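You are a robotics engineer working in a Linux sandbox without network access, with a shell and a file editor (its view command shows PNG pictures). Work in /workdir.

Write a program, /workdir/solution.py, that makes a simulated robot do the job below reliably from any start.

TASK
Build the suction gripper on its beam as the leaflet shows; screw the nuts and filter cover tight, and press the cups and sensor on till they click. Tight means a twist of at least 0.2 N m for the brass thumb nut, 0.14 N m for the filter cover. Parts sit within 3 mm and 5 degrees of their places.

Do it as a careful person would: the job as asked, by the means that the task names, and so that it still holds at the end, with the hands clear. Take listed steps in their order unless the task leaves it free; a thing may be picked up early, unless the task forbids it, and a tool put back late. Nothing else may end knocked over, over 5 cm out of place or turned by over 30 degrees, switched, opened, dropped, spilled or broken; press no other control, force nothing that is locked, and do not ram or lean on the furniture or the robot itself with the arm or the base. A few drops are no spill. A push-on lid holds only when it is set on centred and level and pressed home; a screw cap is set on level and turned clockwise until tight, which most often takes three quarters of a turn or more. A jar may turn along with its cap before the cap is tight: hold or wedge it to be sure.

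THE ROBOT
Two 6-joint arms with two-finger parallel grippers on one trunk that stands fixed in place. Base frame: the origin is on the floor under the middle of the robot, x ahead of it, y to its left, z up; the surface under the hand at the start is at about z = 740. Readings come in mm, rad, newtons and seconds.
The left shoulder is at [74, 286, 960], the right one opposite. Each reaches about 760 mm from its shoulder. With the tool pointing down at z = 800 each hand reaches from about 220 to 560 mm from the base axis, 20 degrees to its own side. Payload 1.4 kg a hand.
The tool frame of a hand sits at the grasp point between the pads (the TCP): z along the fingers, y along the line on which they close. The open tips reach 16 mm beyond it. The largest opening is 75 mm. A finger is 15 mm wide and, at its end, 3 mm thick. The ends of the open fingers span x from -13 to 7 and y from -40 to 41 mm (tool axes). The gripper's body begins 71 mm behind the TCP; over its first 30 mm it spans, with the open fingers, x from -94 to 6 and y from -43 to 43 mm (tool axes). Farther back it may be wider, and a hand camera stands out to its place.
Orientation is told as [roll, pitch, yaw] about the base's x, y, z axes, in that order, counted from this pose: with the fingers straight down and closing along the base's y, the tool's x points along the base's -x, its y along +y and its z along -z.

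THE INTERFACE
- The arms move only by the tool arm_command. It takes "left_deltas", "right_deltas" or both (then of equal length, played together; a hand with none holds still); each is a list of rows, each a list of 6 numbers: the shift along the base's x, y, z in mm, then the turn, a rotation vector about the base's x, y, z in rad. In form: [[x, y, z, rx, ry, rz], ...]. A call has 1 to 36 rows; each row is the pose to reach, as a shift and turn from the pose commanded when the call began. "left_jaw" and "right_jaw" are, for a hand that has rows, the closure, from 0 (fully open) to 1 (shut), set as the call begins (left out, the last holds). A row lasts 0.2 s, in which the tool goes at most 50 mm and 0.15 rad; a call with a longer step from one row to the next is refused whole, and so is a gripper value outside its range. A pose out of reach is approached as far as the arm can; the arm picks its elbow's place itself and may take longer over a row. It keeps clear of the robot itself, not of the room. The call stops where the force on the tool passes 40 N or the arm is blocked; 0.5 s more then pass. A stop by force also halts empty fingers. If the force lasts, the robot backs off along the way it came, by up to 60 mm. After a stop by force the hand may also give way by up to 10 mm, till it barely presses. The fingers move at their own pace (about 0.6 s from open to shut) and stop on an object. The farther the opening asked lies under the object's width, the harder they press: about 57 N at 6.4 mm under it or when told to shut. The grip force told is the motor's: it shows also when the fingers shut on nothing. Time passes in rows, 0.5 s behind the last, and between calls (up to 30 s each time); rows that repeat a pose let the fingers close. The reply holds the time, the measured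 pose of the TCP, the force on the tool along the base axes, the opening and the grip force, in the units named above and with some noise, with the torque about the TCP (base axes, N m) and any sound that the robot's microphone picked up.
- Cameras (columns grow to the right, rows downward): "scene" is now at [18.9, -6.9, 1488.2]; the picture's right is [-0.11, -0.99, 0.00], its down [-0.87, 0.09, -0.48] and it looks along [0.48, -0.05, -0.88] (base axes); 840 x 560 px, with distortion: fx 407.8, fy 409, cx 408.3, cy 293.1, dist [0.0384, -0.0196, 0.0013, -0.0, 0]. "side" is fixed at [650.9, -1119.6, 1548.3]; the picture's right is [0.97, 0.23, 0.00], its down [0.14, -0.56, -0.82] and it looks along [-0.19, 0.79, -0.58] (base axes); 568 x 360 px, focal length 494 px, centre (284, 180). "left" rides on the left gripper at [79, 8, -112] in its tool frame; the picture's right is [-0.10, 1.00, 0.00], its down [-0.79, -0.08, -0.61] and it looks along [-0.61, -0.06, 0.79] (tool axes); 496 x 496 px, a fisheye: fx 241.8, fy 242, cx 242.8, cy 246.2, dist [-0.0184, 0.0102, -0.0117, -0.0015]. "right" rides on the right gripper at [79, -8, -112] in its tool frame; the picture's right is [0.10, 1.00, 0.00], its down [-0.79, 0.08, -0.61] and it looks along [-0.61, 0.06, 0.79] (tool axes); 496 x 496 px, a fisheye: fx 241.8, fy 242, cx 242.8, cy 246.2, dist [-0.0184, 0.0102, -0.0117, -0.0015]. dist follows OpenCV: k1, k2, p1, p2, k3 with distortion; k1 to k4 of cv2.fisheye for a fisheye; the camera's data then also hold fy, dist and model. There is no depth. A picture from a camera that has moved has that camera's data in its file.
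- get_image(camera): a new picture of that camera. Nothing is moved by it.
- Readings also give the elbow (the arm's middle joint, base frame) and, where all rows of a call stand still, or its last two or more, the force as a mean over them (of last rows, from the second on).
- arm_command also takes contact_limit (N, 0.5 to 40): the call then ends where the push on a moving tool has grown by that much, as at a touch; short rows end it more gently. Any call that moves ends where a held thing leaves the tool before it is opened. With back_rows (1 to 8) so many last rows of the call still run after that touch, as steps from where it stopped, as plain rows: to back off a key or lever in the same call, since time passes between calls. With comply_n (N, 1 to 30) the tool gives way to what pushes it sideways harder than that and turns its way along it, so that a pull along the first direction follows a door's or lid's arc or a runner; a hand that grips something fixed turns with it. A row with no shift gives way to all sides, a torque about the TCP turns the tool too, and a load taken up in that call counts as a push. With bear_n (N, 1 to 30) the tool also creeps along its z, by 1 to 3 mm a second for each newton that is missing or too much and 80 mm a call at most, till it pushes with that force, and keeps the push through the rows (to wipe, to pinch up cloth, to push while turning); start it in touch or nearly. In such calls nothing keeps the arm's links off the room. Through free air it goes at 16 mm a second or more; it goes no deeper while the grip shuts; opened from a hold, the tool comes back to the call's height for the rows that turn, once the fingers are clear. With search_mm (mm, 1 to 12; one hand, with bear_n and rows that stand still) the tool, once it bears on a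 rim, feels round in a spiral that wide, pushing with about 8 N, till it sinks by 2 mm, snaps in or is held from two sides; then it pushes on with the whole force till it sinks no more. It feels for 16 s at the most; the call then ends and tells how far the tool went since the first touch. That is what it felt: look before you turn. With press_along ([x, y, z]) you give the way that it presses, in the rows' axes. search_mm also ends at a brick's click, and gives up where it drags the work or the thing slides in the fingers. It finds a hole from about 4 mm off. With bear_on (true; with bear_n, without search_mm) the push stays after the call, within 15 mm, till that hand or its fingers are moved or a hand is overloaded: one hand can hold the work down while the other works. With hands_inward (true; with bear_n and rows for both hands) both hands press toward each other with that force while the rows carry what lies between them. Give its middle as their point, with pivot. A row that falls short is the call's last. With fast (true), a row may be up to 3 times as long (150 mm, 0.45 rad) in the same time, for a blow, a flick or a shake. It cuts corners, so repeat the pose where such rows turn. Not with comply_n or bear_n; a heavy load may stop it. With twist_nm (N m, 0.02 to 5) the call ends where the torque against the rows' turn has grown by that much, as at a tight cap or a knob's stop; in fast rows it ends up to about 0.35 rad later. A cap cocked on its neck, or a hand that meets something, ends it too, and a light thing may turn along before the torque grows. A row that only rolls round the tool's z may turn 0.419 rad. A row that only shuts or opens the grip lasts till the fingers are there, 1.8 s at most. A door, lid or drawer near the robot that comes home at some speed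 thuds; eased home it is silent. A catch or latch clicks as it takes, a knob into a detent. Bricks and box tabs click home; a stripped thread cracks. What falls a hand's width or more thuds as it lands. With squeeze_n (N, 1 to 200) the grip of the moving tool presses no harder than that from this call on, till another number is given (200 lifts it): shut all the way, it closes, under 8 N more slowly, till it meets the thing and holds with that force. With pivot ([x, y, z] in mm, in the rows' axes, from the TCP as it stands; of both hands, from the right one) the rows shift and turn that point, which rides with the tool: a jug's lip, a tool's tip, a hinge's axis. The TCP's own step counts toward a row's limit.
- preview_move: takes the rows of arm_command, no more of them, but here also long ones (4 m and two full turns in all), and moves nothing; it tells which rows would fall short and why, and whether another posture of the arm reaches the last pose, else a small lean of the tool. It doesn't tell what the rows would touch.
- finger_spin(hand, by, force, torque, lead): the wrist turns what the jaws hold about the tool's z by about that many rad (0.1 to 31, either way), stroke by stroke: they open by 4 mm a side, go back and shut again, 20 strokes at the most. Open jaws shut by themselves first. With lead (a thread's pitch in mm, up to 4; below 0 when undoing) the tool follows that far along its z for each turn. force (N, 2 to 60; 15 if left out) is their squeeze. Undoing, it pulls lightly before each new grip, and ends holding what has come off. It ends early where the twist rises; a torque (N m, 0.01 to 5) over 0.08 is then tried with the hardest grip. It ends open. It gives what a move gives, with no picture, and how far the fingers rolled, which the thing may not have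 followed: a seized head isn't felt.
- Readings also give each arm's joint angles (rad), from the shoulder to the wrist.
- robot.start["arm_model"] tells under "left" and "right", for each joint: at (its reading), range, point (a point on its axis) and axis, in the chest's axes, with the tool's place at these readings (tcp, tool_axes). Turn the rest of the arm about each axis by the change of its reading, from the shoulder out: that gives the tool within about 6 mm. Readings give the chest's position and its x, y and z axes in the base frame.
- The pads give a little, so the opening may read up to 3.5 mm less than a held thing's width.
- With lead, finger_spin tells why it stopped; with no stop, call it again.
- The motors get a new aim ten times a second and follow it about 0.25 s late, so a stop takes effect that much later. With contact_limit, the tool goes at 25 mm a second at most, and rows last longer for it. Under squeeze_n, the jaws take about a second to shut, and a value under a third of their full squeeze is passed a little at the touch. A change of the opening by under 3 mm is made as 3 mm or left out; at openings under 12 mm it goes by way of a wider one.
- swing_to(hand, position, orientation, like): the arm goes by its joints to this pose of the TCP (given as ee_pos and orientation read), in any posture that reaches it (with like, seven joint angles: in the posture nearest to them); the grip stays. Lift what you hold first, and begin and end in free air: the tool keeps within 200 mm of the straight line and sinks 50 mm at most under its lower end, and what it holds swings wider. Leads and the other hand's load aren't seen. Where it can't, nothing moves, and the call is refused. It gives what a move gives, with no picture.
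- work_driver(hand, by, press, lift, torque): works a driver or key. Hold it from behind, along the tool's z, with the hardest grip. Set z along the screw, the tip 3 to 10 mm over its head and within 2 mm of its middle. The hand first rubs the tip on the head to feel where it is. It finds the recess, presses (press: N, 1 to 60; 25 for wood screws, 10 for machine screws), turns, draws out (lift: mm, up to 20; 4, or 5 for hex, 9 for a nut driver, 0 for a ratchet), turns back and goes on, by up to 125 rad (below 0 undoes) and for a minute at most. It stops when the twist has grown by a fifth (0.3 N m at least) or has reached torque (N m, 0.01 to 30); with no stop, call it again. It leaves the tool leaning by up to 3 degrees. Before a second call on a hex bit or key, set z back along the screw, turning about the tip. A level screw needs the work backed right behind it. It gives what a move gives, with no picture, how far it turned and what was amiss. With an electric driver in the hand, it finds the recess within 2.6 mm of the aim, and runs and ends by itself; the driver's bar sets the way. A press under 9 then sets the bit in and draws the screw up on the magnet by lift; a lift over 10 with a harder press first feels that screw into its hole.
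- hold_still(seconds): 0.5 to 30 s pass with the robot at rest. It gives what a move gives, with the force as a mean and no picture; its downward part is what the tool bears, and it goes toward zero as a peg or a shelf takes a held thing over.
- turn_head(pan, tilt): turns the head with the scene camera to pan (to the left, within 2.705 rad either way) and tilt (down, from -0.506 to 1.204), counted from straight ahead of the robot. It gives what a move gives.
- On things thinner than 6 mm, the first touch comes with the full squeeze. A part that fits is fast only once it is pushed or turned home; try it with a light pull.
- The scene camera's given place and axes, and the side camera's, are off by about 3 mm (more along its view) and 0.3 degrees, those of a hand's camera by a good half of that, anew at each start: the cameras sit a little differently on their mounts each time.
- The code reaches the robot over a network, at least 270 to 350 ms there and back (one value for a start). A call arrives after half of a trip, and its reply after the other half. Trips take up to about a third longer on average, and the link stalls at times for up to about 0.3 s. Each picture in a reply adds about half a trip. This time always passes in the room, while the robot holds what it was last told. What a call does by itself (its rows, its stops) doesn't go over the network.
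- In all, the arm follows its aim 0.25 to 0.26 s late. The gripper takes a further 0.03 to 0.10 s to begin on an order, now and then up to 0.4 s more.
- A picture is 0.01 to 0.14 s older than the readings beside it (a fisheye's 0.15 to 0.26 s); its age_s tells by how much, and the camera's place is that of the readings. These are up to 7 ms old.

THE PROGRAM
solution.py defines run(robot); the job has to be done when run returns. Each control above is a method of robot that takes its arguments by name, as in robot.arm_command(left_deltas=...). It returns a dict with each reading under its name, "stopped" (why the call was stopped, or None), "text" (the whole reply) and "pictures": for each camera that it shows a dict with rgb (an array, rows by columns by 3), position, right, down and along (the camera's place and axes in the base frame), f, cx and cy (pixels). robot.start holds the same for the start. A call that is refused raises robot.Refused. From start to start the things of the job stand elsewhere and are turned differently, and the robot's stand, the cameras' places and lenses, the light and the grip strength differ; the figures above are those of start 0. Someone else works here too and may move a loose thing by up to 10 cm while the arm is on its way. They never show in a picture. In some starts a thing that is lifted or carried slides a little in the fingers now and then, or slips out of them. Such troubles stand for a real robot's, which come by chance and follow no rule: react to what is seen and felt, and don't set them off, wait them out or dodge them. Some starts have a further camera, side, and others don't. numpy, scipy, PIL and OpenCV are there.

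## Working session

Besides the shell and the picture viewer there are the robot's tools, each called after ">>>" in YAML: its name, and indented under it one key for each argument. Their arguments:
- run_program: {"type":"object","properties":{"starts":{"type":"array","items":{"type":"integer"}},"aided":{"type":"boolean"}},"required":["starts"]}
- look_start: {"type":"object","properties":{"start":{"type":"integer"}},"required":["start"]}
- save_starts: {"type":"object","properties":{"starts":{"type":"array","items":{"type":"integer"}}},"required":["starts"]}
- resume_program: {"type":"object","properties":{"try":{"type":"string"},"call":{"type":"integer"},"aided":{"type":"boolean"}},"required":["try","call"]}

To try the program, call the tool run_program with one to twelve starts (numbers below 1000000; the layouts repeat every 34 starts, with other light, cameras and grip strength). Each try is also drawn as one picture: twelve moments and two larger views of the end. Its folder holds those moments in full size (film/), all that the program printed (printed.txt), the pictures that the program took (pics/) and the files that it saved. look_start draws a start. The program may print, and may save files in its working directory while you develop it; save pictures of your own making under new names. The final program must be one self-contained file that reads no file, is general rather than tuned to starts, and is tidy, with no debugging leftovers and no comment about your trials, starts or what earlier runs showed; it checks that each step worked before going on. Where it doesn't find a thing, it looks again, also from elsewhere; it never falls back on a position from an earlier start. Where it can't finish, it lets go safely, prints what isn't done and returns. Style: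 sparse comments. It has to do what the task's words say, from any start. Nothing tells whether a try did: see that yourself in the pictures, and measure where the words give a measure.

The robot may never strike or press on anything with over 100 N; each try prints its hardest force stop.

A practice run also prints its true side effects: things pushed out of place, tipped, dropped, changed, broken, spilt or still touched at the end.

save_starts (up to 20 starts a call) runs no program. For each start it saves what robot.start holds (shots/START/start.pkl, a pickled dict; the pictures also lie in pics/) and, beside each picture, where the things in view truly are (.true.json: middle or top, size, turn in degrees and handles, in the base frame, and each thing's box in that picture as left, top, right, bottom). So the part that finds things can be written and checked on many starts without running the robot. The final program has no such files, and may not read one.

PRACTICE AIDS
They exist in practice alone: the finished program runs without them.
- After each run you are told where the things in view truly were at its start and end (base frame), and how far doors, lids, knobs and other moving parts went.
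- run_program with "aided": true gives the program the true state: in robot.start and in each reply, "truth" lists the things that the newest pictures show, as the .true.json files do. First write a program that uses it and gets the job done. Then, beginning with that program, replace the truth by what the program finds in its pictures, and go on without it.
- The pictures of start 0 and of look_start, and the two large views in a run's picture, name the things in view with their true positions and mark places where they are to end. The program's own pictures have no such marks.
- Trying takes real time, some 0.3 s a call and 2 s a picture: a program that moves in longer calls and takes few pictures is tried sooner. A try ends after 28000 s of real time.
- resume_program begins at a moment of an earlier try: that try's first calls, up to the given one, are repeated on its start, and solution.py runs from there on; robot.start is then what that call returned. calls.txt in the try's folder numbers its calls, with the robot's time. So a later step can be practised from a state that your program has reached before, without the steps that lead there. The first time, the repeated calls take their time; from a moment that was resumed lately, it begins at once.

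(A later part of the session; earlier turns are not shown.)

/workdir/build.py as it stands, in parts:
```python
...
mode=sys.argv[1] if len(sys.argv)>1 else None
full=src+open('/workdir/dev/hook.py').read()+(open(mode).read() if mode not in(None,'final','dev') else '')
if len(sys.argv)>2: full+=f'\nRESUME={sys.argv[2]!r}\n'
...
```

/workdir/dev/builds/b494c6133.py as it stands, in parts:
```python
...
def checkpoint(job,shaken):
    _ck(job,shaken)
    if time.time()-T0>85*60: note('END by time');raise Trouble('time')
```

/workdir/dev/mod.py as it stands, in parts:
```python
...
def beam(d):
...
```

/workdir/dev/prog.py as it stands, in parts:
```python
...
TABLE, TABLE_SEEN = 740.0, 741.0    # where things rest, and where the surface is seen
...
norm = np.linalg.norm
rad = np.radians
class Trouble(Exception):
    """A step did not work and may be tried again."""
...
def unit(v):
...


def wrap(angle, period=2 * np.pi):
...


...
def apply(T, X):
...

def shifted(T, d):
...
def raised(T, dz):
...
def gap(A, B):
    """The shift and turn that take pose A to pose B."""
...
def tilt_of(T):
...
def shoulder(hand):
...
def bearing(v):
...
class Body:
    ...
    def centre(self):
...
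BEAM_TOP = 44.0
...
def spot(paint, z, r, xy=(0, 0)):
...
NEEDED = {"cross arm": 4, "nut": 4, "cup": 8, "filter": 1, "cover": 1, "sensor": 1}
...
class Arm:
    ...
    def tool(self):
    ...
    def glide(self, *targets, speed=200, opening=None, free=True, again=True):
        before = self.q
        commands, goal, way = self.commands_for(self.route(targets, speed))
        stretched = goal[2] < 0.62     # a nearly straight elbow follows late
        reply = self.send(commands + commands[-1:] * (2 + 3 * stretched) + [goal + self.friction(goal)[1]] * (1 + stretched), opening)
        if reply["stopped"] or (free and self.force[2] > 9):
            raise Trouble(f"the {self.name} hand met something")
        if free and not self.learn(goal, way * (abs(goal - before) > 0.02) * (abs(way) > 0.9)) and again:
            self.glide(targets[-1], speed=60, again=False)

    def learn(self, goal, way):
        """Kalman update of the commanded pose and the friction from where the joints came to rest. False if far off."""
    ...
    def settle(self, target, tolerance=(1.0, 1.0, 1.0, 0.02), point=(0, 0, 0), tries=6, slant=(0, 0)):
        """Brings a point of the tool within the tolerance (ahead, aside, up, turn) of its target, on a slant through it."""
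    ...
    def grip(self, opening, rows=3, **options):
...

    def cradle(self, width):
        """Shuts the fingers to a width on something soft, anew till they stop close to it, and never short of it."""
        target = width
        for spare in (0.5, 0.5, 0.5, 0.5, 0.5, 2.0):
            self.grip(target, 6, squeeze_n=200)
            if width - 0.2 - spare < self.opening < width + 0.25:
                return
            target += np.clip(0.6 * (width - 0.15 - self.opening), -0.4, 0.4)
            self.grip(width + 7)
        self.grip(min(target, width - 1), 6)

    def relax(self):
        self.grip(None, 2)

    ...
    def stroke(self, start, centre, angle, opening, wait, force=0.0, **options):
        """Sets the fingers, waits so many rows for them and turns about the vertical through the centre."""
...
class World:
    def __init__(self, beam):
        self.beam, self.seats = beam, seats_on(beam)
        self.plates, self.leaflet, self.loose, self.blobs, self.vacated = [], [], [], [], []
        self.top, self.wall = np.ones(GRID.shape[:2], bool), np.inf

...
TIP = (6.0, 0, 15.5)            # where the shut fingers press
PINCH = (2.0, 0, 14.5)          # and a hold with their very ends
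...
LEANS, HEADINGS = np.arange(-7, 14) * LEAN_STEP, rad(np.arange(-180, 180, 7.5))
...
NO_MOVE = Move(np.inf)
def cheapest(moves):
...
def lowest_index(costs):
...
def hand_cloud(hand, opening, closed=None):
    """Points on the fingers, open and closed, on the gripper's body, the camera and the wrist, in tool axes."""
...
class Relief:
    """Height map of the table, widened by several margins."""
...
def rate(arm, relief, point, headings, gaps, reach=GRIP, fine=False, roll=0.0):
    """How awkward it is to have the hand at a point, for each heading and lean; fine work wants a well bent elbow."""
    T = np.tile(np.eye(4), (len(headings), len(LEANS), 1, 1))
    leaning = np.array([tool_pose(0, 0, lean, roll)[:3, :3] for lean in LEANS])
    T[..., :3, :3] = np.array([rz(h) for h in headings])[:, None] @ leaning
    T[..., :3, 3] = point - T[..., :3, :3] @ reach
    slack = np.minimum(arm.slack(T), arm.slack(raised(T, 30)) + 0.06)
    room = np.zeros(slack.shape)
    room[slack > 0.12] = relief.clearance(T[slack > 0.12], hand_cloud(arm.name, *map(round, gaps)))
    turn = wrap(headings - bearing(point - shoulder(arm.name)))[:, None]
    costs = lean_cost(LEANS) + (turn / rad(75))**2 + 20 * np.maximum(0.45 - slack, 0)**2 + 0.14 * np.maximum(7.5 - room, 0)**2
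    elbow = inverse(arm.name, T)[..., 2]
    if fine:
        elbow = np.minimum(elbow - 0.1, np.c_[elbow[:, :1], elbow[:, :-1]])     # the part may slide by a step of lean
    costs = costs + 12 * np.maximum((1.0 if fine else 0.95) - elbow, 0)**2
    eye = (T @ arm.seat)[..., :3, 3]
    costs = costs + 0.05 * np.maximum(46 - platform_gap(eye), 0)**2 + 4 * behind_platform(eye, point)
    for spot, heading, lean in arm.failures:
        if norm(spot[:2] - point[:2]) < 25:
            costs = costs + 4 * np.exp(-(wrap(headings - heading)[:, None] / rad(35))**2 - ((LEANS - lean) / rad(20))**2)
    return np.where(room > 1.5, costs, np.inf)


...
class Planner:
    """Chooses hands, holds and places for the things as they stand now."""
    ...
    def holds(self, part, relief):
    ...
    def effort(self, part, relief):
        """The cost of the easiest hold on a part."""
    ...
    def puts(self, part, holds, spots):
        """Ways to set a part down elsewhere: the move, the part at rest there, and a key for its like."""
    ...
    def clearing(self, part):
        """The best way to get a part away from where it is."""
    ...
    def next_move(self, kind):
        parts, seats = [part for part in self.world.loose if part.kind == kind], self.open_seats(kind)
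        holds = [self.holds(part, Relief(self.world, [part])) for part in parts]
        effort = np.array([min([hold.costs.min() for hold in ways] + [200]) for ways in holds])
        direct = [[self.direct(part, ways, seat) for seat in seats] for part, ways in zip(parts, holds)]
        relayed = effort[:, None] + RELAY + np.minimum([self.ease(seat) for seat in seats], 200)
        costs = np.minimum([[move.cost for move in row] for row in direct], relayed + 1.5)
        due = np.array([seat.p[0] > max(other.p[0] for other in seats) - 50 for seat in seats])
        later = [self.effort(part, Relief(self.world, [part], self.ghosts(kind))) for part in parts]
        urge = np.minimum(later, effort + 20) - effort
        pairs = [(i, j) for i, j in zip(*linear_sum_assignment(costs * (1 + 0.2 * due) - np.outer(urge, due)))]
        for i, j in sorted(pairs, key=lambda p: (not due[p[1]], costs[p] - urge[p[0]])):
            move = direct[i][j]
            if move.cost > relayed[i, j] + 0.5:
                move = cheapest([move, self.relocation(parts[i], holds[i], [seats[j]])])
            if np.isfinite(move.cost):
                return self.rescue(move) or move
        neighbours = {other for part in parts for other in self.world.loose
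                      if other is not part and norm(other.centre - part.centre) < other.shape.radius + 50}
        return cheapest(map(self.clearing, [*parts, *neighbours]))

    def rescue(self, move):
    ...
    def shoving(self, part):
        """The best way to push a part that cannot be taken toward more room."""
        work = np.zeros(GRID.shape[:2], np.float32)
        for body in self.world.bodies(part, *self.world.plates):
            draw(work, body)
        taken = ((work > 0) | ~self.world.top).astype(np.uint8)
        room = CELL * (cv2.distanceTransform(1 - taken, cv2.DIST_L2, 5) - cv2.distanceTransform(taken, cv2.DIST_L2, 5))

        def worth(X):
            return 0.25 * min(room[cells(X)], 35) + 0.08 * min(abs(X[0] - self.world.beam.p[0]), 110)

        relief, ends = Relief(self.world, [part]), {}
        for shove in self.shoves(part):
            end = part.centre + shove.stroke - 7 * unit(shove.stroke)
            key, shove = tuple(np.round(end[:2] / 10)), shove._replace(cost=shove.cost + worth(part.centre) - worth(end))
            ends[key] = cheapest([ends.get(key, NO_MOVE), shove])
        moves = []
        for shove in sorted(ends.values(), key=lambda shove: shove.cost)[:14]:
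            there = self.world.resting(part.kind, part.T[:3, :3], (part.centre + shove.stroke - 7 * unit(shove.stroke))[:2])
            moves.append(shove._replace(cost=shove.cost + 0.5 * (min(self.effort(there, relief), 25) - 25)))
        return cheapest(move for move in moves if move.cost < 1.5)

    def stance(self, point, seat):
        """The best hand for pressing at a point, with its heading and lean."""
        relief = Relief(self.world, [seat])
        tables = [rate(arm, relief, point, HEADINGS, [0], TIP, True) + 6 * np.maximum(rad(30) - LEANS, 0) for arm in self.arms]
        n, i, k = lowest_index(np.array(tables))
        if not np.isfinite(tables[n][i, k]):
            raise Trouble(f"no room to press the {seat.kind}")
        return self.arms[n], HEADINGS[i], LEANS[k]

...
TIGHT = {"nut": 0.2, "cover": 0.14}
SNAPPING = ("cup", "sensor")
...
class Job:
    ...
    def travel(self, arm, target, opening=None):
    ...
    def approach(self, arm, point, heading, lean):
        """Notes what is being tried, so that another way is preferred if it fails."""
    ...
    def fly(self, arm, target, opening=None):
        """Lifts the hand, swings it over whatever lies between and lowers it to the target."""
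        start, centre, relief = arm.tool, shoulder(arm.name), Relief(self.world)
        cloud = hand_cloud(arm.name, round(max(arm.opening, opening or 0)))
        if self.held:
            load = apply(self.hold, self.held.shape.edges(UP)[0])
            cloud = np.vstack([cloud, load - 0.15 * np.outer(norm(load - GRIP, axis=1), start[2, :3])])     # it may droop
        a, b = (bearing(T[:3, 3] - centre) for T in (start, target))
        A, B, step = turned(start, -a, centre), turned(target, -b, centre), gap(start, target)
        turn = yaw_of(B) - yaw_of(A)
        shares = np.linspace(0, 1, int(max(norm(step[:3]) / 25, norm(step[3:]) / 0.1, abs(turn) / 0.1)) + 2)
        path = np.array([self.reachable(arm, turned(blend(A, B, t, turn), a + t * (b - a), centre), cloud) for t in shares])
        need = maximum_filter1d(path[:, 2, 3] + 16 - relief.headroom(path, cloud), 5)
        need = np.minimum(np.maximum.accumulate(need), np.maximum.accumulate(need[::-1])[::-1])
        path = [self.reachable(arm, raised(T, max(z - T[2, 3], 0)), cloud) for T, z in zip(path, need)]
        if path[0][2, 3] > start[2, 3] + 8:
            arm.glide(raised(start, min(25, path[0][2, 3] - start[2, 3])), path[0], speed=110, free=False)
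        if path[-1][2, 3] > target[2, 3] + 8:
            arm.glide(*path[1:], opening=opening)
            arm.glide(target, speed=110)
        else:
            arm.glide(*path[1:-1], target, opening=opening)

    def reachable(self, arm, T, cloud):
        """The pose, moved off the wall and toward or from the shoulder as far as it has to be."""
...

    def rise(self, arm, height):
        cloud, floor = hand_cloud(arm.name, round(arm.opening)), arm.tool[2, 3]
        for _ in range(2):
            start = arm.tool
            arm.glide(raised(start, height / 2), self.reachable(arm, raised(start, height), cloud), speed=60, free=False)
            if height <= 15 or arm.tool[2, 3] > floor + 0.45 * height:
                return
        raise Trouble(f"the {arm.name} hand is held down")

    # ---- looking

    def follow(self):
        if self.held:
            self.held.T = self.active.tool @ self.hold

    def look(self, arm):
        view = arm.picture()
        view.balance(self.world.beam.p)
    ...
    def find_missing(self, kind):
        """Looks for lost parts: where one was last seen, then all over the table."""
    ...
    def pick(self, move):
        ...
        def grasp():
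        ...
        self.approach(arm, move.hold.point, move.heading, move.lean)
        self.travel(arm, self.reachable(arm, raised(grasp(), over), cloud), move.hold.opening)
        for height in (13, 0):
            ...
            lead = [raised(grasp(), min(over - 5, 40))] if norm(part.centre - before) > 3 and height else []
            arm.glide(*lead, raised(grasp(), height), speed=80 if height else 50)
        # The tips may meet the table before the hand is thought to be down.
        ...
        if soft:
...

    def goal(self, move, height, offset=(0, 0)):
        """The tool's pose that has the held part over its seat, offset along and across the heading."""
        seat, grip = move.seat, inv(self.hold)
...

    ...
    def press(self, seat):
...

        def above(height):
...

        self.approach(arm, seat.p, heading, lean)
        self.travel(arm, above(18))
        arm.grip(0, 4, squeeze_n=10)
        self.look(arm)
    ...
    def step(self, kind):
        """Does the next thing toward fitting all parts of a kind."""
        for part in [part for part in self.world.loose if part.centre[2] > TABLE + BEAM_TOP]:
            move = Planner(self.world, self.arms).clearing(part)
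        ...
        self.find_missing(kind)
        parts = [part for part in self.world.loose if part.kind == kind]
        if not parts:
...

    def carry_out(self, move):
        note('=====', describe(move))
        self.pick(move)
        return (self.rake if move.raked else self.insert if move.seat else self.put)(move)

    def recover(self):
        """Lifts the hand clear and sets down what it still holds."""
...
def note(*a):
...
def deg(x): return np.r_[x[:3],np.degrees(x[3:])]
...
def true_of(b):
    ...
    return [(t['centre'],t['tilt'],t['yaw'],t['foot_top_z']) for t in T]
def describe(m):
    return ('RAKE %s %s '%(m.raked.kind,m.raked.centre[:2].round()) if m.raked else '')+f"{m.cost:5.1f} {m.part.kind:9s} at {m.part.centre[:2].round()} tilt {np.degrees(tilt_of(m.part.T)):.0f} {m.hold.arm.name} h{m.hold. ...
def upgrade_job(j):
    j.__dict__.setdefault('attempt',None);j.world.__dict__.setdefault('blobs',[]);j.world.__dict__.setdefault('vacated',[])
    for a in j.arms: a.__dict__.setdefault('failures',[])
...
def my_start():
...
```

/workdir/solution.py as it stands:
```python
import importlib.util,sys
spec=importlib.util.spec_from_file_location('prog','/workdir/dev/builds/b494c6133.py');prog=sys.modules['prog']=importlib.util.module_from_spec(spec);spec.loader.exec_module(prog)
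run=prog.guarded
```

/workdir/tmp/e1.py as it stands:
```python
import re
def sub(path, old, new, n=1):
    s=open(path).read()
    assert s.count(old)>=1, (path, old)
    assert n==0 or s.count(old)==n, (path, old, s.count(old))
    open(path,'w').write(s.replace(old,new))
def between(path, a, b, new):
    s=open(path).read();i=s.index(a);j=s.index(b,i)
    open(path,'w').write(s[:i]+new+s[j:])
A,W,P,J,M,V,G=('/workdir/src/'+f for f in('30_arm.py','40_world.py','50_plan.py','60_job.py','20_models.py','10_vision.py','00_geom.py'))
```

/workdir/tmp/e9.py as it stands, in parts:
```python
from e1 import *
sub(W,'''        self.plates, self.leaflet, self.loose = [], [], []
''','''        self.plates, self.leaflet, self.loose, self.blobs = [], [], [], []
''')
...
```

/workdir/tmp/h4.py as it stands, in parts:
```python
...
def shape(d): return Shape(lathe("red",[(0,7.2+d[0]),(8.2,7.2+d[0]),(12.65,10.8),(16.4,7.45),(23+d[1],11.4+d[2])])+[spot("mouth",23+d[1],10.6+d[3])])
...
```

```bash
cd /workdir/tmp && cat > f3.py <<'EOF'
from e1 import *
between(A,"    def cradle(self","    def relax(self",'''    def cradle(self, width):
        """Shuts the fingers to a width on something soft; they stop by chance a little off it, and then try anew."""
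        wide = self.opening
        for less, spare in ((2, 0), (0, 0), (4, 0), (0, 0.15), (1, 0.15), (3, 0.15), (0, 0.15)):
            self.grip(width, 6, squeeze_n=200)
            if width - 0.8 < self.opening < width + 0.25 + spare:
                return
            self.grip(wide - less, 4)
        self.grip(width - 1, 6)

''')
# aim
sub(A,'''        if free and not self.learn(goal, way * (abs(goal - before) > 0.02) * (abs(way) > 0.9)) and again:
''','''        moved = way * (abs(goal - before) > 0.02) * (abs(way) > 0.9)
        if free and norm(self.force) < 6.5 and not self.learn(goal, moved) and again:
''')
sub(J,'''path[0], speed=110, free=False)
''','''path[0], speed=110, free=False)
            if arm.tool[2, 3] < path[0][2, 3] - 10:
                arm.glide(raised(path[0], 12), speed=60)
''')
between(J,"    def rise(self, arm, height):","    # ---- looking",'''    def rise(self, arm, height):
        cloud, floor = hand_cloud(arm.name, round(arm.opening)), arm.tool[2, 3]
        for again in (False, True):
            start = arm.tool
            arm.glide(raised(start, height / 2), self.reachable(arm, raised(start, height), cloud), speed=60, free=again)
            if height <= 15 or arm.tool[2, 3] > floor + 0.5 * height:
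                return
        raise Trouble(f"the {arm.name} hand is held down")

''')
sub(J,"arm.glide(*lead, raised(grasp(), height), speed=80 if height else 50)","arm.glide(*lead, raised(grasp(), height), speed=80 if height else 50, free=height > 0)")
# press
sub(J,'''        self.approach(arm, seat.p, heading, lean)
        self.travel(arm, above(18))
''','''        if seat.tries > 1:
            self.approach(arm, seat.p, heading, lean)
        self.travel(arm, above(18))
''')
between(P,"        relief = Relief(self.world, [seat])\n        tables","        n, i, k = lowest_index(np.array(tables))",'''        relief, tables = Relief(self.world, [seat]), []
        for arm in self.arms:
            askew = wrap(HEADINGS - bearing(point - shoulder(arm.name)))[:, None] / rad(30)
            tables.append(rate(arm, relief, point, HEADINGS, [0], TIP, True) + 6 * np.maximum(rad(30) - LEANS, 0) + askew**2)
''')
# shove
sub(P,'''            for spot, heading, lean in arm.failures:
                costs = costs + 4 * (norm(spot[:2] - part.centre[:2]) < 8) * (abs(wrap(heading - angle)) < 0.3)
''','''            costs = costs + sum(2 for spot, tried in self.world.shoved if norm(spot - part.centre) < 8 and tried @ way > 0.95)
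''')
sub(P,'''        return cheapest(move for move in moves if move.cost < 1.5)
''','''        return cheapest(move for move in moves if move.cost < 1.5 and len(self.world.shoved) < 14)

    def freeing(self, part):
        """A move for a part that lies on the work, or so close to it that it cannot be taken."""
        off = abs(part.centre - self.world.beam.p)
        if not self.world.bars or off[0] > 140 or off[1] > 260:
            return NO_MOVE
        move = self.clearing(part) if off[2] > BEAM_TOP else NO_MOVE
        if move.part is None and self.effort(part, Relief(self.world, self.world.loose)) == np.inf:
            return self.shoving(part)
        return move
''')
sub(P,'''        return cheapest(map(self.clearing, [*parts, *neighbours]))
''','''        move = cheapest(map(self.clearing, [*parts, *neighbours]))
        return move if move.part else cheapest(map(self.shoving, parts))
''')
sub(W,"self.plates, self.leaflet, self.loose, self.blobs, self.vacated = [], [], [], [], []","self.plates, self.leaflet, self.loose = [], [], []\n        self.blobs, self.vacated, self.shoved = [], [], []")
between(J,"        for part in [part for part in self.world.loose if part.centre[2] > TABLE + BEAM_TOP]:","        parts = [part for part in self.world.loose if part.kind == kind]",'''        unfinished = [seat for seat in self.world.fitted if not seat.fast]
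        if not unfinished:
            self.find_missing(kind)
        for part in self.world.loose:
            if not unfinished or part.centre[2] > TABLE + BEAM_TOP:
                move = Planner(self.world, self.arms).freeing(part)
                if move.part:
                    return self.carry_out(move)
        for seat in unfinished:
            return (self.screw if seat.kind in TIGHT else self.press if seat.kind in SNAPPING else self.confirm)(seat)
''')
sub(J,'''        note('=====', describe(move))
        self.pick(move)
''','''        note('=====', describe(move))
        if isinstance(move, Shove):
            return self.shove(move)
        self.pick(move)
''')
sub(J,'''    def goal(self, move, height, offset=(0, 0)):
''','''    def shove(self, move):
        """Pushes a part along with the shut fingers, after which it has to be found anew."""
        arm, part = move.arm, move.part
        clear, near = (shifted(move.start, -back * move.start[:3, 2]) for back in (60, 22))
        self.world.shoved.append((part.centre, unit(move.stroke)))
        arm.grip(0, 4, squeeze_n=10)
        self.travel(arm, clear)
        for target in (near, move.start):
            self.look(arm)
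            arm.glide(target, speed=40, free=target is near)
        arm.settle(move.start, (1.5, 1.5, 1.5, 0.03), PINCH, 3)
        note('shove from', deg(gap(move.start, arm.tool)), arm.force, true_of(part))
        self.world.loose.remove(part)
        self.last_seen = part.centre + move.stroke
        arm.glide(shifted(move.start, move.stroke), speed=25, free=False)
        note('shove to', deg(gap(shifted(move.start, move.stroke), arm.tool)), arm.force)
        arm.glide(move.start, clear, speed=50, free=False)

    def goal(self, move, height, offset=(0, 0)):
''')
s=open('/workdir/dev/hook.py').read()
s=s.replace("def describe(m):\n","def describe(m):\n    if isinstance(m,Shove): return f'SHOVE {m.cost:.1f} {m.part.kind} at {m.part.centre.round()} tilt {np.degrees(tilt_of(m.part.T)):.0f} {m.arm.name} axis {m.start[:3,2]} y {m.start[:3,1]} tip {apply(m.start,PINCH).round()} stroke {m.stroke.round()}'\n")
s=s.replace("j.world.__dict__.setdefault('vacated',[])","j.world.__dict__.setdefault('vacated',[]);j.world.__dict__.setdefault('shoved',[])")
open('/workdir/dev/hook.py','w').write(s)
EOF
python3 f3.py && cd .. && python3 build.py && python3 dev/lint.py dev/prog.py | tail; cat build.py; cat dev/x/far.py
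```

```text
unused globals ['guarded', 'my_start', 'overlay']
unused methods []
stored, never read []
unknown attrs ['MARGINS', 'OFFSETS', 'STEP', '__dict__']
long lines 17 lines 2886
"""build.py            -> dev/prog.py only
   build.py dev [RESUME] -> solution.py that loads src + hook (development only)
   build.py FILE       -> the same with FILE appended
   build.py final      -> self-contained solution.py"""
import glob,sys,hashlib,re
src=''.join(open(f).read() for f in sorted(glob.glob('/workdir/src/*.py')))
mode=sys.argv[1] if len(sys.argv)>1 else None
full=src+open('/workdir/dev/hook.py').read()+(open(mode).read() if mode not in(None,'final','dev') else '')
if len(sys.argv)>2: full+=f'\nRESUME={sys.argv[2]!r}\n'
open('/workdir/dev/prog.py','w').write(full)
if mode=='final':
    out=''.join(l for l in src.splitlines(True) if not re.match(r'\s*(note|snap|checkpoint|probe_note)\(|\s*robot = tap\(|\s*job = restored\(|\s*C0 = ',l))
    compile(out,'solution.py','exec');open('/workdir/solution.py','w').write(out)
elif mode:
    f='/workdir/dev/builds/b%s.py'%hashlib.md5(full.encode()).hexdigest()[:8];open(f,'w').write(full)
    open('/workdir/solution.py','w').write(f'''import importlib.util,sys
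spec=importlib.util.spec_from_file_location('prog',{f!r});prog=sys.modules['prog']=importlib.util.module_from_spec(spec);spec.loader.exec_module(prog)
run=prog.guarded
''')

T0=time.time();_ck=checkpoint
def checkpoint(job,shaken):
    _ck(job,shaken)
    far=[p for p in job.world.loose if min(norm((p.centre-shoulder(h))[:2]) for h in SIDE)>672]
    if time.time()-T0>13*60 or (not far and not shaken and not any(map(job.world.missing,NEEDED))): note('END',[p.centre for p in far]);raise Trouble('end')
```

```bash
cd /workdir && cat > dev/x/shove.py <<'EOF'

SCEN={0:[('cup',-52,-44),('nut',-48,135)],3:[('cup',-45,50),('cup',78,139)],10:[('cup',60,-139),('cup',-60,46)],12:[('cup',70,40),('nut',-45,-46)],
 4:[('cup',-41,-130),('cover',-62,46)],5:[('sensor',-60,-46),('cup',-42,130)]}
T0=time.time();_ck=checkpoint;_rescue=Planner.rescue;_freeing=Planner.freeing
STATE={'todo':None,'placed':[]}
def checkpoint(job,shaken):
    _ck(job,shaken)
    if time.time()-T0>24*60: note('END by time');raise Trouble('time')
    w=job.world
    if len(w.bars)==4 and not shaken and not any(map(w.missing,NEEDED)):
        near=[p for p in w.loose if abs(p.centre[0]-w.beam.p[0])<100 and abs(p.centre[1]-w.beam.p[1])<165]
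        if not near or STATE.get('stuck'): note('END',[(p.kind,p.centre-w.beam.p) for p in near]);raise Trouble('end')
_step=Job.step
def step(self,kind):
    w=self.world
    if STATE['todo'] is None: STATE['todo']=list(SCEN[my_start()])
    if STATE['todo']:
        self.find_missing(STATE['todo'][0][0])
        k,x,y=STATE['todo'][0];spot=w.beam.p[:2]+[x,y];P=Planner(w,self.arms)
        for o in w.loose:
            if norm(o.centre[:2]-spot)<o.shape.radius+28 and not any(norm(o.centre[:2]-q)<8 for q in STATE['placed']):
                m=P.clearing(o)
                if m.part: return self.carry_out(m)
        parts=sorted([p for p in w.loose if p.kind==k and not any(norm(p.centre[:2]-q)<8 for q in STATE['placed'])],key=lambda p:P.effort(p,Relief(w,[p])))
        p=parts[0];m=cheapest(x[0] for x in P.puts(p,P.holds(p,Relief(w,[p])),[spot]))
        if m.part is None: STATE['todo'].pop(0);return
        self.carry_out(m);STATE['todo'].pop(0);STATE['placed'].append(w.loose[-1].centre[:2]);return
    if len(w.bars)<4 or not all(b.fast for b in w.bars):
        Planner.rescue=lambda s,m:None;Planner.freeing=lambda s,p:NO_MOVE
        return _step(self,kind)
    Planner.freeing=_freeing
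    self.find_missing(kind)
    near=[p for p in w.loose if abs(p.centre[0]-w.beam.p[0])<100 and abs(p.centre[1]-w.beam.p[1])<165]
    for p in near:
        P=Planner(w,self.arms);m=P.freeing(p)
        if not m.part: m=P.clearing(p)
        if m.part: return self.carry_out(m)
    STATE['stuck']=True
Job.step=step
EOF
rm -rf runs/043_* runs/046_* runs/047_*; python3 build.py dev/x/shove.py; df -h . | tail -1
```

```text
/dev/vda        252G   20G   62G  24% /
```

>>> run_program:
  starts: [0,3,10,12,4,5]
  aided: true

```text
start 0: the program ran to its end; ended at 847 s after 375 calls; force stops 0; side effects: none; picture: runs/049_start0/film.png
truly, at the start (base frame, mm): blue cross arm middle [405.0, -115.0, 763.0], turned 9.0 degrees; blue cross arm middle [310.0, 76.0, 763.0], turned -177.0 degrees; blue cross arm middle [464.0, 390.0, 763.0], turned -78.0 degrees; blue cross arm middle [340.0, 307.0, 763.0], turned 0.0 degrees; white filter element middle [619.0, -170.0, 751.0], turned -147.0 degrees; brass thumb nut middle [623.0, 378.0, 747.0], turned 13.0 degrees; red suction cup middle [541.0, -432.0, 751.0], turned -36.0 degrees; red suction cup middle [660.0, -262.0, 751.0], turned 101.0 degrees; brass thumb nut middle [556.0, 32.0, 747.0], turned 22.0 degrees; red suction cup middle [293.0, -297.0, 751.0], turned 53.0 degrees; red suction cup middle [359.0, 77.0, 751.0], turned 28.0 degrees; brass thumb nut middle [296.0, 233.0, 747.0], turned 169.0 degrees; red suction cup middle [572.0, -247.0, 751.0], turned 80.0 degrees; red suction cup middle [246.0, -141.0, 751.0], turned -121.0 degrees; brass thumb nut middle [644.0, 333.0, 747.0], turned 169.0 degrees; red suction cup middle [402.0, 167.0, 751.0], turned 134.0 degrees
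truly, at the end (base frame, mm): blue cross arm middle [493.0, 24.0, 798.0], turned 91.0 degrees; blue cross arm middle [493.0, -162.0, 798.0], turned 92.0 degrees; blue cross arm middle [493.0, -69.0, 798.0], turned -88.0 degrees; blue cross arm middle [493.0, 116.0, 798.0], turned -89.0 degrees; white filter element middle [619.0, -170.0, 751.0], turned -147.0 degrees; brass thumb nut middle [341.0, 14.0, 747.0], turned -22.0 degrees; red suction cup middle [341.0, 137.0, 751.0], turned 66.0 degrees; red suction cup middle [660.0, -262.0, 751.0], turned 101.0 degrees; brass thumb nut middle [467.0, -405.0, 747.0], turned -52.0 degrees; red suction cup middle [293.0, -297.0, 751.0], turned 53.0 degrees; red suction cup middle [359.0, 77.0, 751.0], turned 28.0 degrees; brass thumb nut middle [296.0, 233.0, 747.0], turned 169.0 degrees; red suction cup middle [572.0, -247.0, 751.0], turned 80.0 degrees; red suction cup middle [246.0, -141.0, 751.0], turned -121.0 degrees; brass thumb nut middle [644.0, 333.0, 747.0], turned 169.0 degrees; red suction cup middle [402.0, 167.0, 751.0], turned 134.0 degrees
Stopped: end
Not done: nut, nut, nut, nut, cup, cup, cup, cup, cup, cup, cup, cup, filter, cover, sensor

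start 3: the program ran to its end; ended at 712 s after 336 calls; force stops 0; side effects: none; picture: runs/049_start3/film.png
truly, at the start (base frame, mm): blue cross arm middle [319.0, 26.0, 763.0], turned -93.0 degrees; blue cross arm middle [246.0, 227.0, 763.0], turned 0.0 degrees; blue cross arm middle [341.0, 411.0, 763.0], turned 54.0 degrees; blue cross arm middle [372.0, 165.0, 763.0], turned 173.0 degrees; white filter element middle [628.0, -279.0, 751.0], turned 45.0 degrees; brass thumb nut middle [595.0, 183.0, 747.0], turned -11.0 degrees; red suction cup middle [276.0, 110.0, 751.0], turned -133.0 degrees; red suction cup middle [403.0, -259.0, 751.0], turned 106.0 degrees; brass thumb nut middle [608.0, 278.0, 747.0], turned -85.0 degrees; red suction cup middle [302.0, -285.0, 751.0], turned -91.0 degrees; red suction cup middle [431.0, 21.0, 751.0], turned 18.0 degrees; brass thumb nut middle [296.0, 236.0, 747.0], turned 52.0 degrees; red suction cup middle [323.0, 89.0, 751.0], turned -110.0 degrees; red suction cup middle [259.0, -236.0, 751.0], turned 86.0 degrees; brass thumb nut middle [389.0, 321.0, 747.0], turned 94.0 degrees; red suction cup middle [419.0, -143.0, 751.0], turned -137.0 degrees
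truly, at the end (base frame, mm): blue cross arm middle [493.0, -111.0, 798.0], turned -90.0 degrees; blue cross arm middle [493.0, 73.0, 798.0], turned 90.0 degrees; blue cross arm middle [493.0, 166.0, 798.0], turned 90.0 degrees; blue cross arm middle [493.0, -19.0, 798.0], turned -91.0 degrees; white filter element middle [628.0, -279.0, 751.0], turned 45.0 degrees; brass thumb nut middle [330.0, 289.0, 747.0], turned 3.0 degrees; red suction cup middle [276.0, 110.0, 751.0], turned -133.0 degrees; red suction cup middle [607.0, 147.0, 751.0], turned 155.0 degrees; brass thumb nut middle [608.0, 278.0, 747.0], turned -85.0 degrees; red suction cup middle [302.0, -285.0, 751.0], turned -91.0 degrees; red suction cup middle [380.0, 204.0, 751.0], turned 79.0 degrees; brass thumb nut middle [296.0, 236.0, 747.0], turned 52.0 degrees; red suction cup middle [333.0, 128.0, 751.0], turned -102.0 degrees; red suction cup middle [259.0, -236.0, 751.0], turned 86.0 degrees; brass thumb nut middle [389.0, 321.0, 747.0], turned 94.0 degrees; red suction cup middle [419.0, -143.0, 751.0], turned -137.0 degrees
Stopped: end
Not done: nut, nut, nut, nut, cup, cup, cup, cup, cup, cup, cup, cup, filter, cover, sensor

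start 10: the program ran to its end; ended at 1137 s after 522 calls; force stops 1, the hardest at 40 N; side effects: none; picture: runs/049_start10/film.png
truly, at the start (base frame, mm): blue cross arm middle [244.0, 72.0, 763.0], turned 2.0 degrees; blue cross arm middle [312.0, 62.0, 763.0], turned 9.0 degrees; blue cross arm middle [384.0, 92.0, 763.0], turned -3.0 degrees; blue cross arm middle [262.0, 259.0, 763.0], turned 2.0 degrees; white filter element middle [370.0, -284.0, 751.0], turned -150.0 degrees; brass thumb nut middle [515.0, 188.0, 747.0], turned -67.0 degrees; red suction cup middle [361.0, -231.0, 751.0], turned -24.0 degrees; red suction cup middle [215.0, -192.0, 751.0], turned 36.0 degrees; brass thumb nut middle [456.0, 238.0, 755.0], turned 170.0 degrees; red suction cup middle [414.0, -402.0, 751.0], turned -60.0 degrees; red suction cup middle [515.0, -167.0, 751.0], turned -87.0 degrees; brass thumb nut middle [519.0, 348.0, 747.0], turned 9.0 degrees; red suction cup middle [342.0, -420.0, 751.0], turned 103.0 degrees; red suction cup middle [371.0, -137.0, 751.0], turned -119.0 degrees; brass thumb nut middle [195.0, 106.0, 747.0], turned 19.0 degrees; red suction cup middle [535.0, -28.0, 751.0], turned 74.0 degrees
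truly, at the end (base frame, mm): blue cross arm middle [443.0, -68.0, 798.0], turned -88.0 degrees; blue cross arm middle [443.0, 116.0, 798.0], turned 88.0 degrees; blue cross arm middle [443.0, -161.0, 798.0], turned -88.0 degrees; blue cross arm middle [443.0, 24.0, 798.0], turned 92.0 degrees; white filter element middle [370.0, -284.0, 751.0], turned -150.0 degrees; brass thumb nut middle [515.0, 188.0, 747.0], turned -67.0 degrees; red suction cup middle [361.0, -231.0, 751.0], turned -24.0 degrees; red suction cup middle [215.0, -192.0, 751.0], turned 36.0 degrees; brass thumb nut middle [456.0, 238.0, 755.0], turned 170.0 degrees; red suction cup middle [414.0, -402.0, 751.0], turned -60.0 degrees; red suction cup middle [557.0, -289.0, 751.0], turned -107.0 degrees; brass thumb nut middle [519.0, 348.0, 747.0], turned 9.0 degrees; red suction cup middle [553.0, -350.0, 751.0], turned 119.0 degrees; red suction cup middle [327.0, 141.0, 751.0], turned -81.0 degrees; brass thumb nut middle [195.0, 106.0, 747.0], turned 19.0 degrees; red suction cup middle [520.0, -404.0, 751.0], turned 21.0 degrees
Stopped: end
Not done: nut, nut, nut, nut, cup, cup, cup, cup, cup, cup, cup, cup, filter, cover, sensor

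start 12: the program ran to its end; ended at 893 s after 402 calls; force stops 0; side effects: none; picture: runs/049_start12/film.png
truly, at the start (base frame, mm): blue cross arm middle [530.0, 146.0, 763.0], turned -3.0 degrees; blue cross arm middle [330.0, 96.0, 763.0], turned -30.0 degrees; blue cross arm middle [236.0, 281.0, 763.0], turned -7.0 degrees; blue cross arm middle [361.0, 424.0, 763.0], turned 82.0 degrees; white filter element middle [522.0, -42.0, 751.0], turned -41.0 degrees; brass thumb nut middle [255.0, 141.0, 747.0], turned -111.0 degrees; red suction cup middle [505.0, 43.0, 751.0], turned 149.0 degrees; red suction cup middle [371.0, -198.0, 751.0], turned -11.0 degrees; brass thumb nut middle [558.0, 340.0, 747.0], turned -80.0 degrees; red suction cup middle [360.0, -50.0, 751.0], turned 172.0 degrees; red suction cup middle [226.0, 71.0, 751.0], turned 127.0 degrees; brass thumb nut middle [293.0, 272.0, 747.0], turned 98.0 degrees; red suction cup middle [467.0, -343.0, 751.0], turned -130.0 degrees; red suction cup middle [314.0, -329.0, 751.0], turned 74.0 degrees; brass thumb nut middle [345.0, 217.0, 747.0], turned -46.0 degrees; red suction cup middle [375.0, -361.0, 751.0], turned -174.0 degrees
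truly, at the end (base frame, mm): blue cross arm middle [442.0, 74.0, 798.0], turned 90.0 degrees; blue cross arm middle [443.0, -111.0, 798.0], turned -90.0 degrees; blue cross arm middle [443.0, -18.0, 798.0], turned -88.0 degrees; blue cross arm middle [443.0, 166.0, 798.0], turned 90.0 degrees; white filter element middle [512.0, -355.0, 751.0], turned -140.0 degrees; brass thumb nut middle [255.0, 141.0, 747.0], turned -111.0 degrees; red suction cup middle [521.0, 390.0, 751.0], turned -165.0 degrees; red suction cup middle [371.0, -198.0, 751.0], turned -11.0 degrees; brass thumb nut middle [558.0, 340.0, 747.0], turned -80.0 degrees; red suction cup middle [560.0, -310.0, 751.0], turned 119.0 degrees; red suction cup middle [226.0, 71.0, 751.0], turned 127.0 degrees; brass thumb nut middle [293.0, 272.0, 747.0], turned 98.0 degrees; red suction cup middle [547.0, 43.0, 750.0], turned 97.0 degrees; red suction cup middle [314.0, -329.0, 751.0], turned 74.0 degrees; brass thumb nut middle [403.0, 1.0, 747.0], turned -66.0 degrees; red suction cup middle [375.0, -361.0, 751.0], turned -174.0 degrees
Stopped: end
Not done: nut, nut, nut, nut, cup, cup, cup, cup, cup, cup, cup, cup, filter, cover, sensor

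start 4: the program ran to its end; ended at 926 s after 410 calls; force stops 1, the hardest at 40 N; side effects: none; picture: runs/049_start4/film.png
truly, at the start (base frame, mm): blue cross arm middle [331.0, 90.0, 763.0], turned 11.0 degrees; blue cross arm middle [472.0, -75.0, 763.0], turned 2.0 degrees; blue cross arm middle [411.0, 380.0, 763.0], turned 89.0 degrees; blue cross arm middle [368.0, 270.0, 763.0], turned 8.0 degrees; white filter element middle [536.0, -279.0, 748.0], turned -7.0 degrees; brass thumb nut middle [405.0, -25.0, 747.0], turned -76.0 degrees; red suction cup middle [649.0, -170.0, 751.0], turned -12.0 degrees; red suction cup middle [298.0, -268.0, 751.0], turned -122.0 degrees; brass thumb nut middle [545.0, 405.0, 747.0], turned -72.0 degrees; red suction cup middle [386.0, -391.0, 751.0], turned 138.0 degrees; red suction cup middle [386.0, 40.0, 751.0], turned -27.0 degrees; brass thumb nut middle [427.0, 253.0, 747.0], turned -139.0 degrees; red suction cup middle [439.0, -288.0, 751.0], turned -142.0 degrees; red suction cup middle [464.0, -232.0, 751.0], turned 125.0 degrees; brass thumb nut middle [439.0, 322.0, 747.0], turned -5.0 degrees; red suction cup middle [466.0, 116.0, 751.0], turned -155.0 degrees
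truly, at the end (base frame, mm): blue cross arm middle [543.0, -69.0, 798.0], turned -88.0 degrees; blue cross arm middle [543.0, -161.0, 798.0], turned -90.0 degrees; blue cross arm middle [543.0, 116.0, 798.0], turned 89.0 degrees; blue cross arm middle [543.0, 24.0, 798.0], turned 88.0 degrees; white filter element middle [536.0, -279.0, 748.0], turned -7.0 degrees; brass thumb nut middle [405.0, -25.0, 747.0], turned -76.0 degrees; red suction cup middle [649.0, -170.0, 751.0], turned -12.0 degrees; red suction cup middle [298.0, -268.0, 751.0], turned -122.0 degrees; brass thumb nut middle [545.0, 405.0, 747.0], turned -72.0 degrees; red suction cup middle [507.0, -153.0, 751.0], turned 158.0 degrees; red suction cup middle [386.0, 40.0, 751.0], turned -27.0 degrees; brass thumb nut middle [427.0, 253.0, 747.0], turned -139.0 degrees; red suction cup middle [439.0, -288.0, 751.0], turned -142.0 degrees; red suction cup middle [464.0, -232.0, 751.0], turned 125.0 degrees; brass thumb nut middle [439.0, 322.0, 747.0], turned -5.0 degrees; red suction cup middle [440.0, 48.0, 751.0], turned -164.0 degrees
Stopped: end
Not done: nut, nut, nut, nut, cup, cup, cup, cup, cup, cup, cup, cup, filter, cover, sensor

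start 5: the program ran to its end; ended at 965 s after 420 calls; force stops 0; side effects: none; picture: runs/049_start5/film.png
truly, at the start (base frame, mm): blue cross arm middle [414.0, 165.0, 763.0], turned 175.0 degrees; blue cross arm middle [315.0, 80.0, 763.0], turned 171.0 degrees; blue cross arm middle [272.0, 241.0, 763.0], turned -25.0 degrees; blue cross arm middle [331.0, 411.0, 763.0], turned 127.0 degrees; white filter element middle [574.0, -32.0, 751.0], turned 8.0 degrees; brass thumb nut middle [582.0, 92.0, 747.0], turned 153.0 degrees; red suction cup middle [340.0, 253.0, 751.0], turned 54.0 degrees; red suction cup middle [344.0, 185.0, 751.0], turned 167.0 degrees; brass thumb nut middle [369.0, 322.0, 747.0], turned -162.0 degrees; red suction cup middle [403.0, -150.0, 751.0], turned 152.0 degrees; red suction cup middle [529.0, -364.0, 751.0], turned 101.0 degrees; brass thumb nut middle [619.0, 263.0, 747.0], turned 99.0 degrees; red suction cup middle [333.0, -341.0, 751.0], turned 122.0 degrees; red suction cup middle [591.0, 12.0, 751.0], turned -13.0 degrees; brass thumb nut middle [616.0, 352.0, 747.0], turned -140.0 degrees; red suction cup middle [417.0, 30.0, 751.0], turned 50.0 degrees
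truly, at the end (base frame, mm): blue cross arm middle [493.0, 73.0, 798.0], turned -92.0 degrees; blue cross arm middle [492.0, -111.0, 798.0], turned 90.0 degrees; blue cross arm middle [493.0, 166.0, 798.0], turned -90.0 degrees; blue cross arm middle [493.0, -19.0, 798.0], turned 88.0 degrees; white filter element middle [304.0, 39.0, 751.0], turned 19.0 degrees; brass thumb nut middle [596.0, 85.0, 747.0], turned 154.0 degrees; red suction cup middle [340.0, 253.0, 751.0], turned 54.0 degrees; red suction cup middle [344.0, 185.0, 751.0], turned 167.0 degrees; brass thumb nut middle [369.0, 322.0, 747.0], turned -162.0 degrees; red suction cup middle [403.0, -150.0, 751.0], turned 152.0 degrees; red suction cup middle [448.0, 195.0, 751.0], turned 112.0 degrees; brass thumb nut middle [619.0, 263.0, 747.0], turned 99.0 degrees; red suction cup middle [333.0, -341.0, 751.0], turned 122.0 degrees; red suction cup middle [379.0, 384.0, 751.0], turned 51.0 degrees; brass thumb nut middle [616.0, 352.0, 747.0], turned -140.0 degrees; red suction cup middle [394.0, -299.0, 751.0], turned -25.0 degrees
Stopped: end
Not done: nut, nut, nut, nut, cup, cup, cup, cup, cup, cup, cup, cup, filter, cover, sensor
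```

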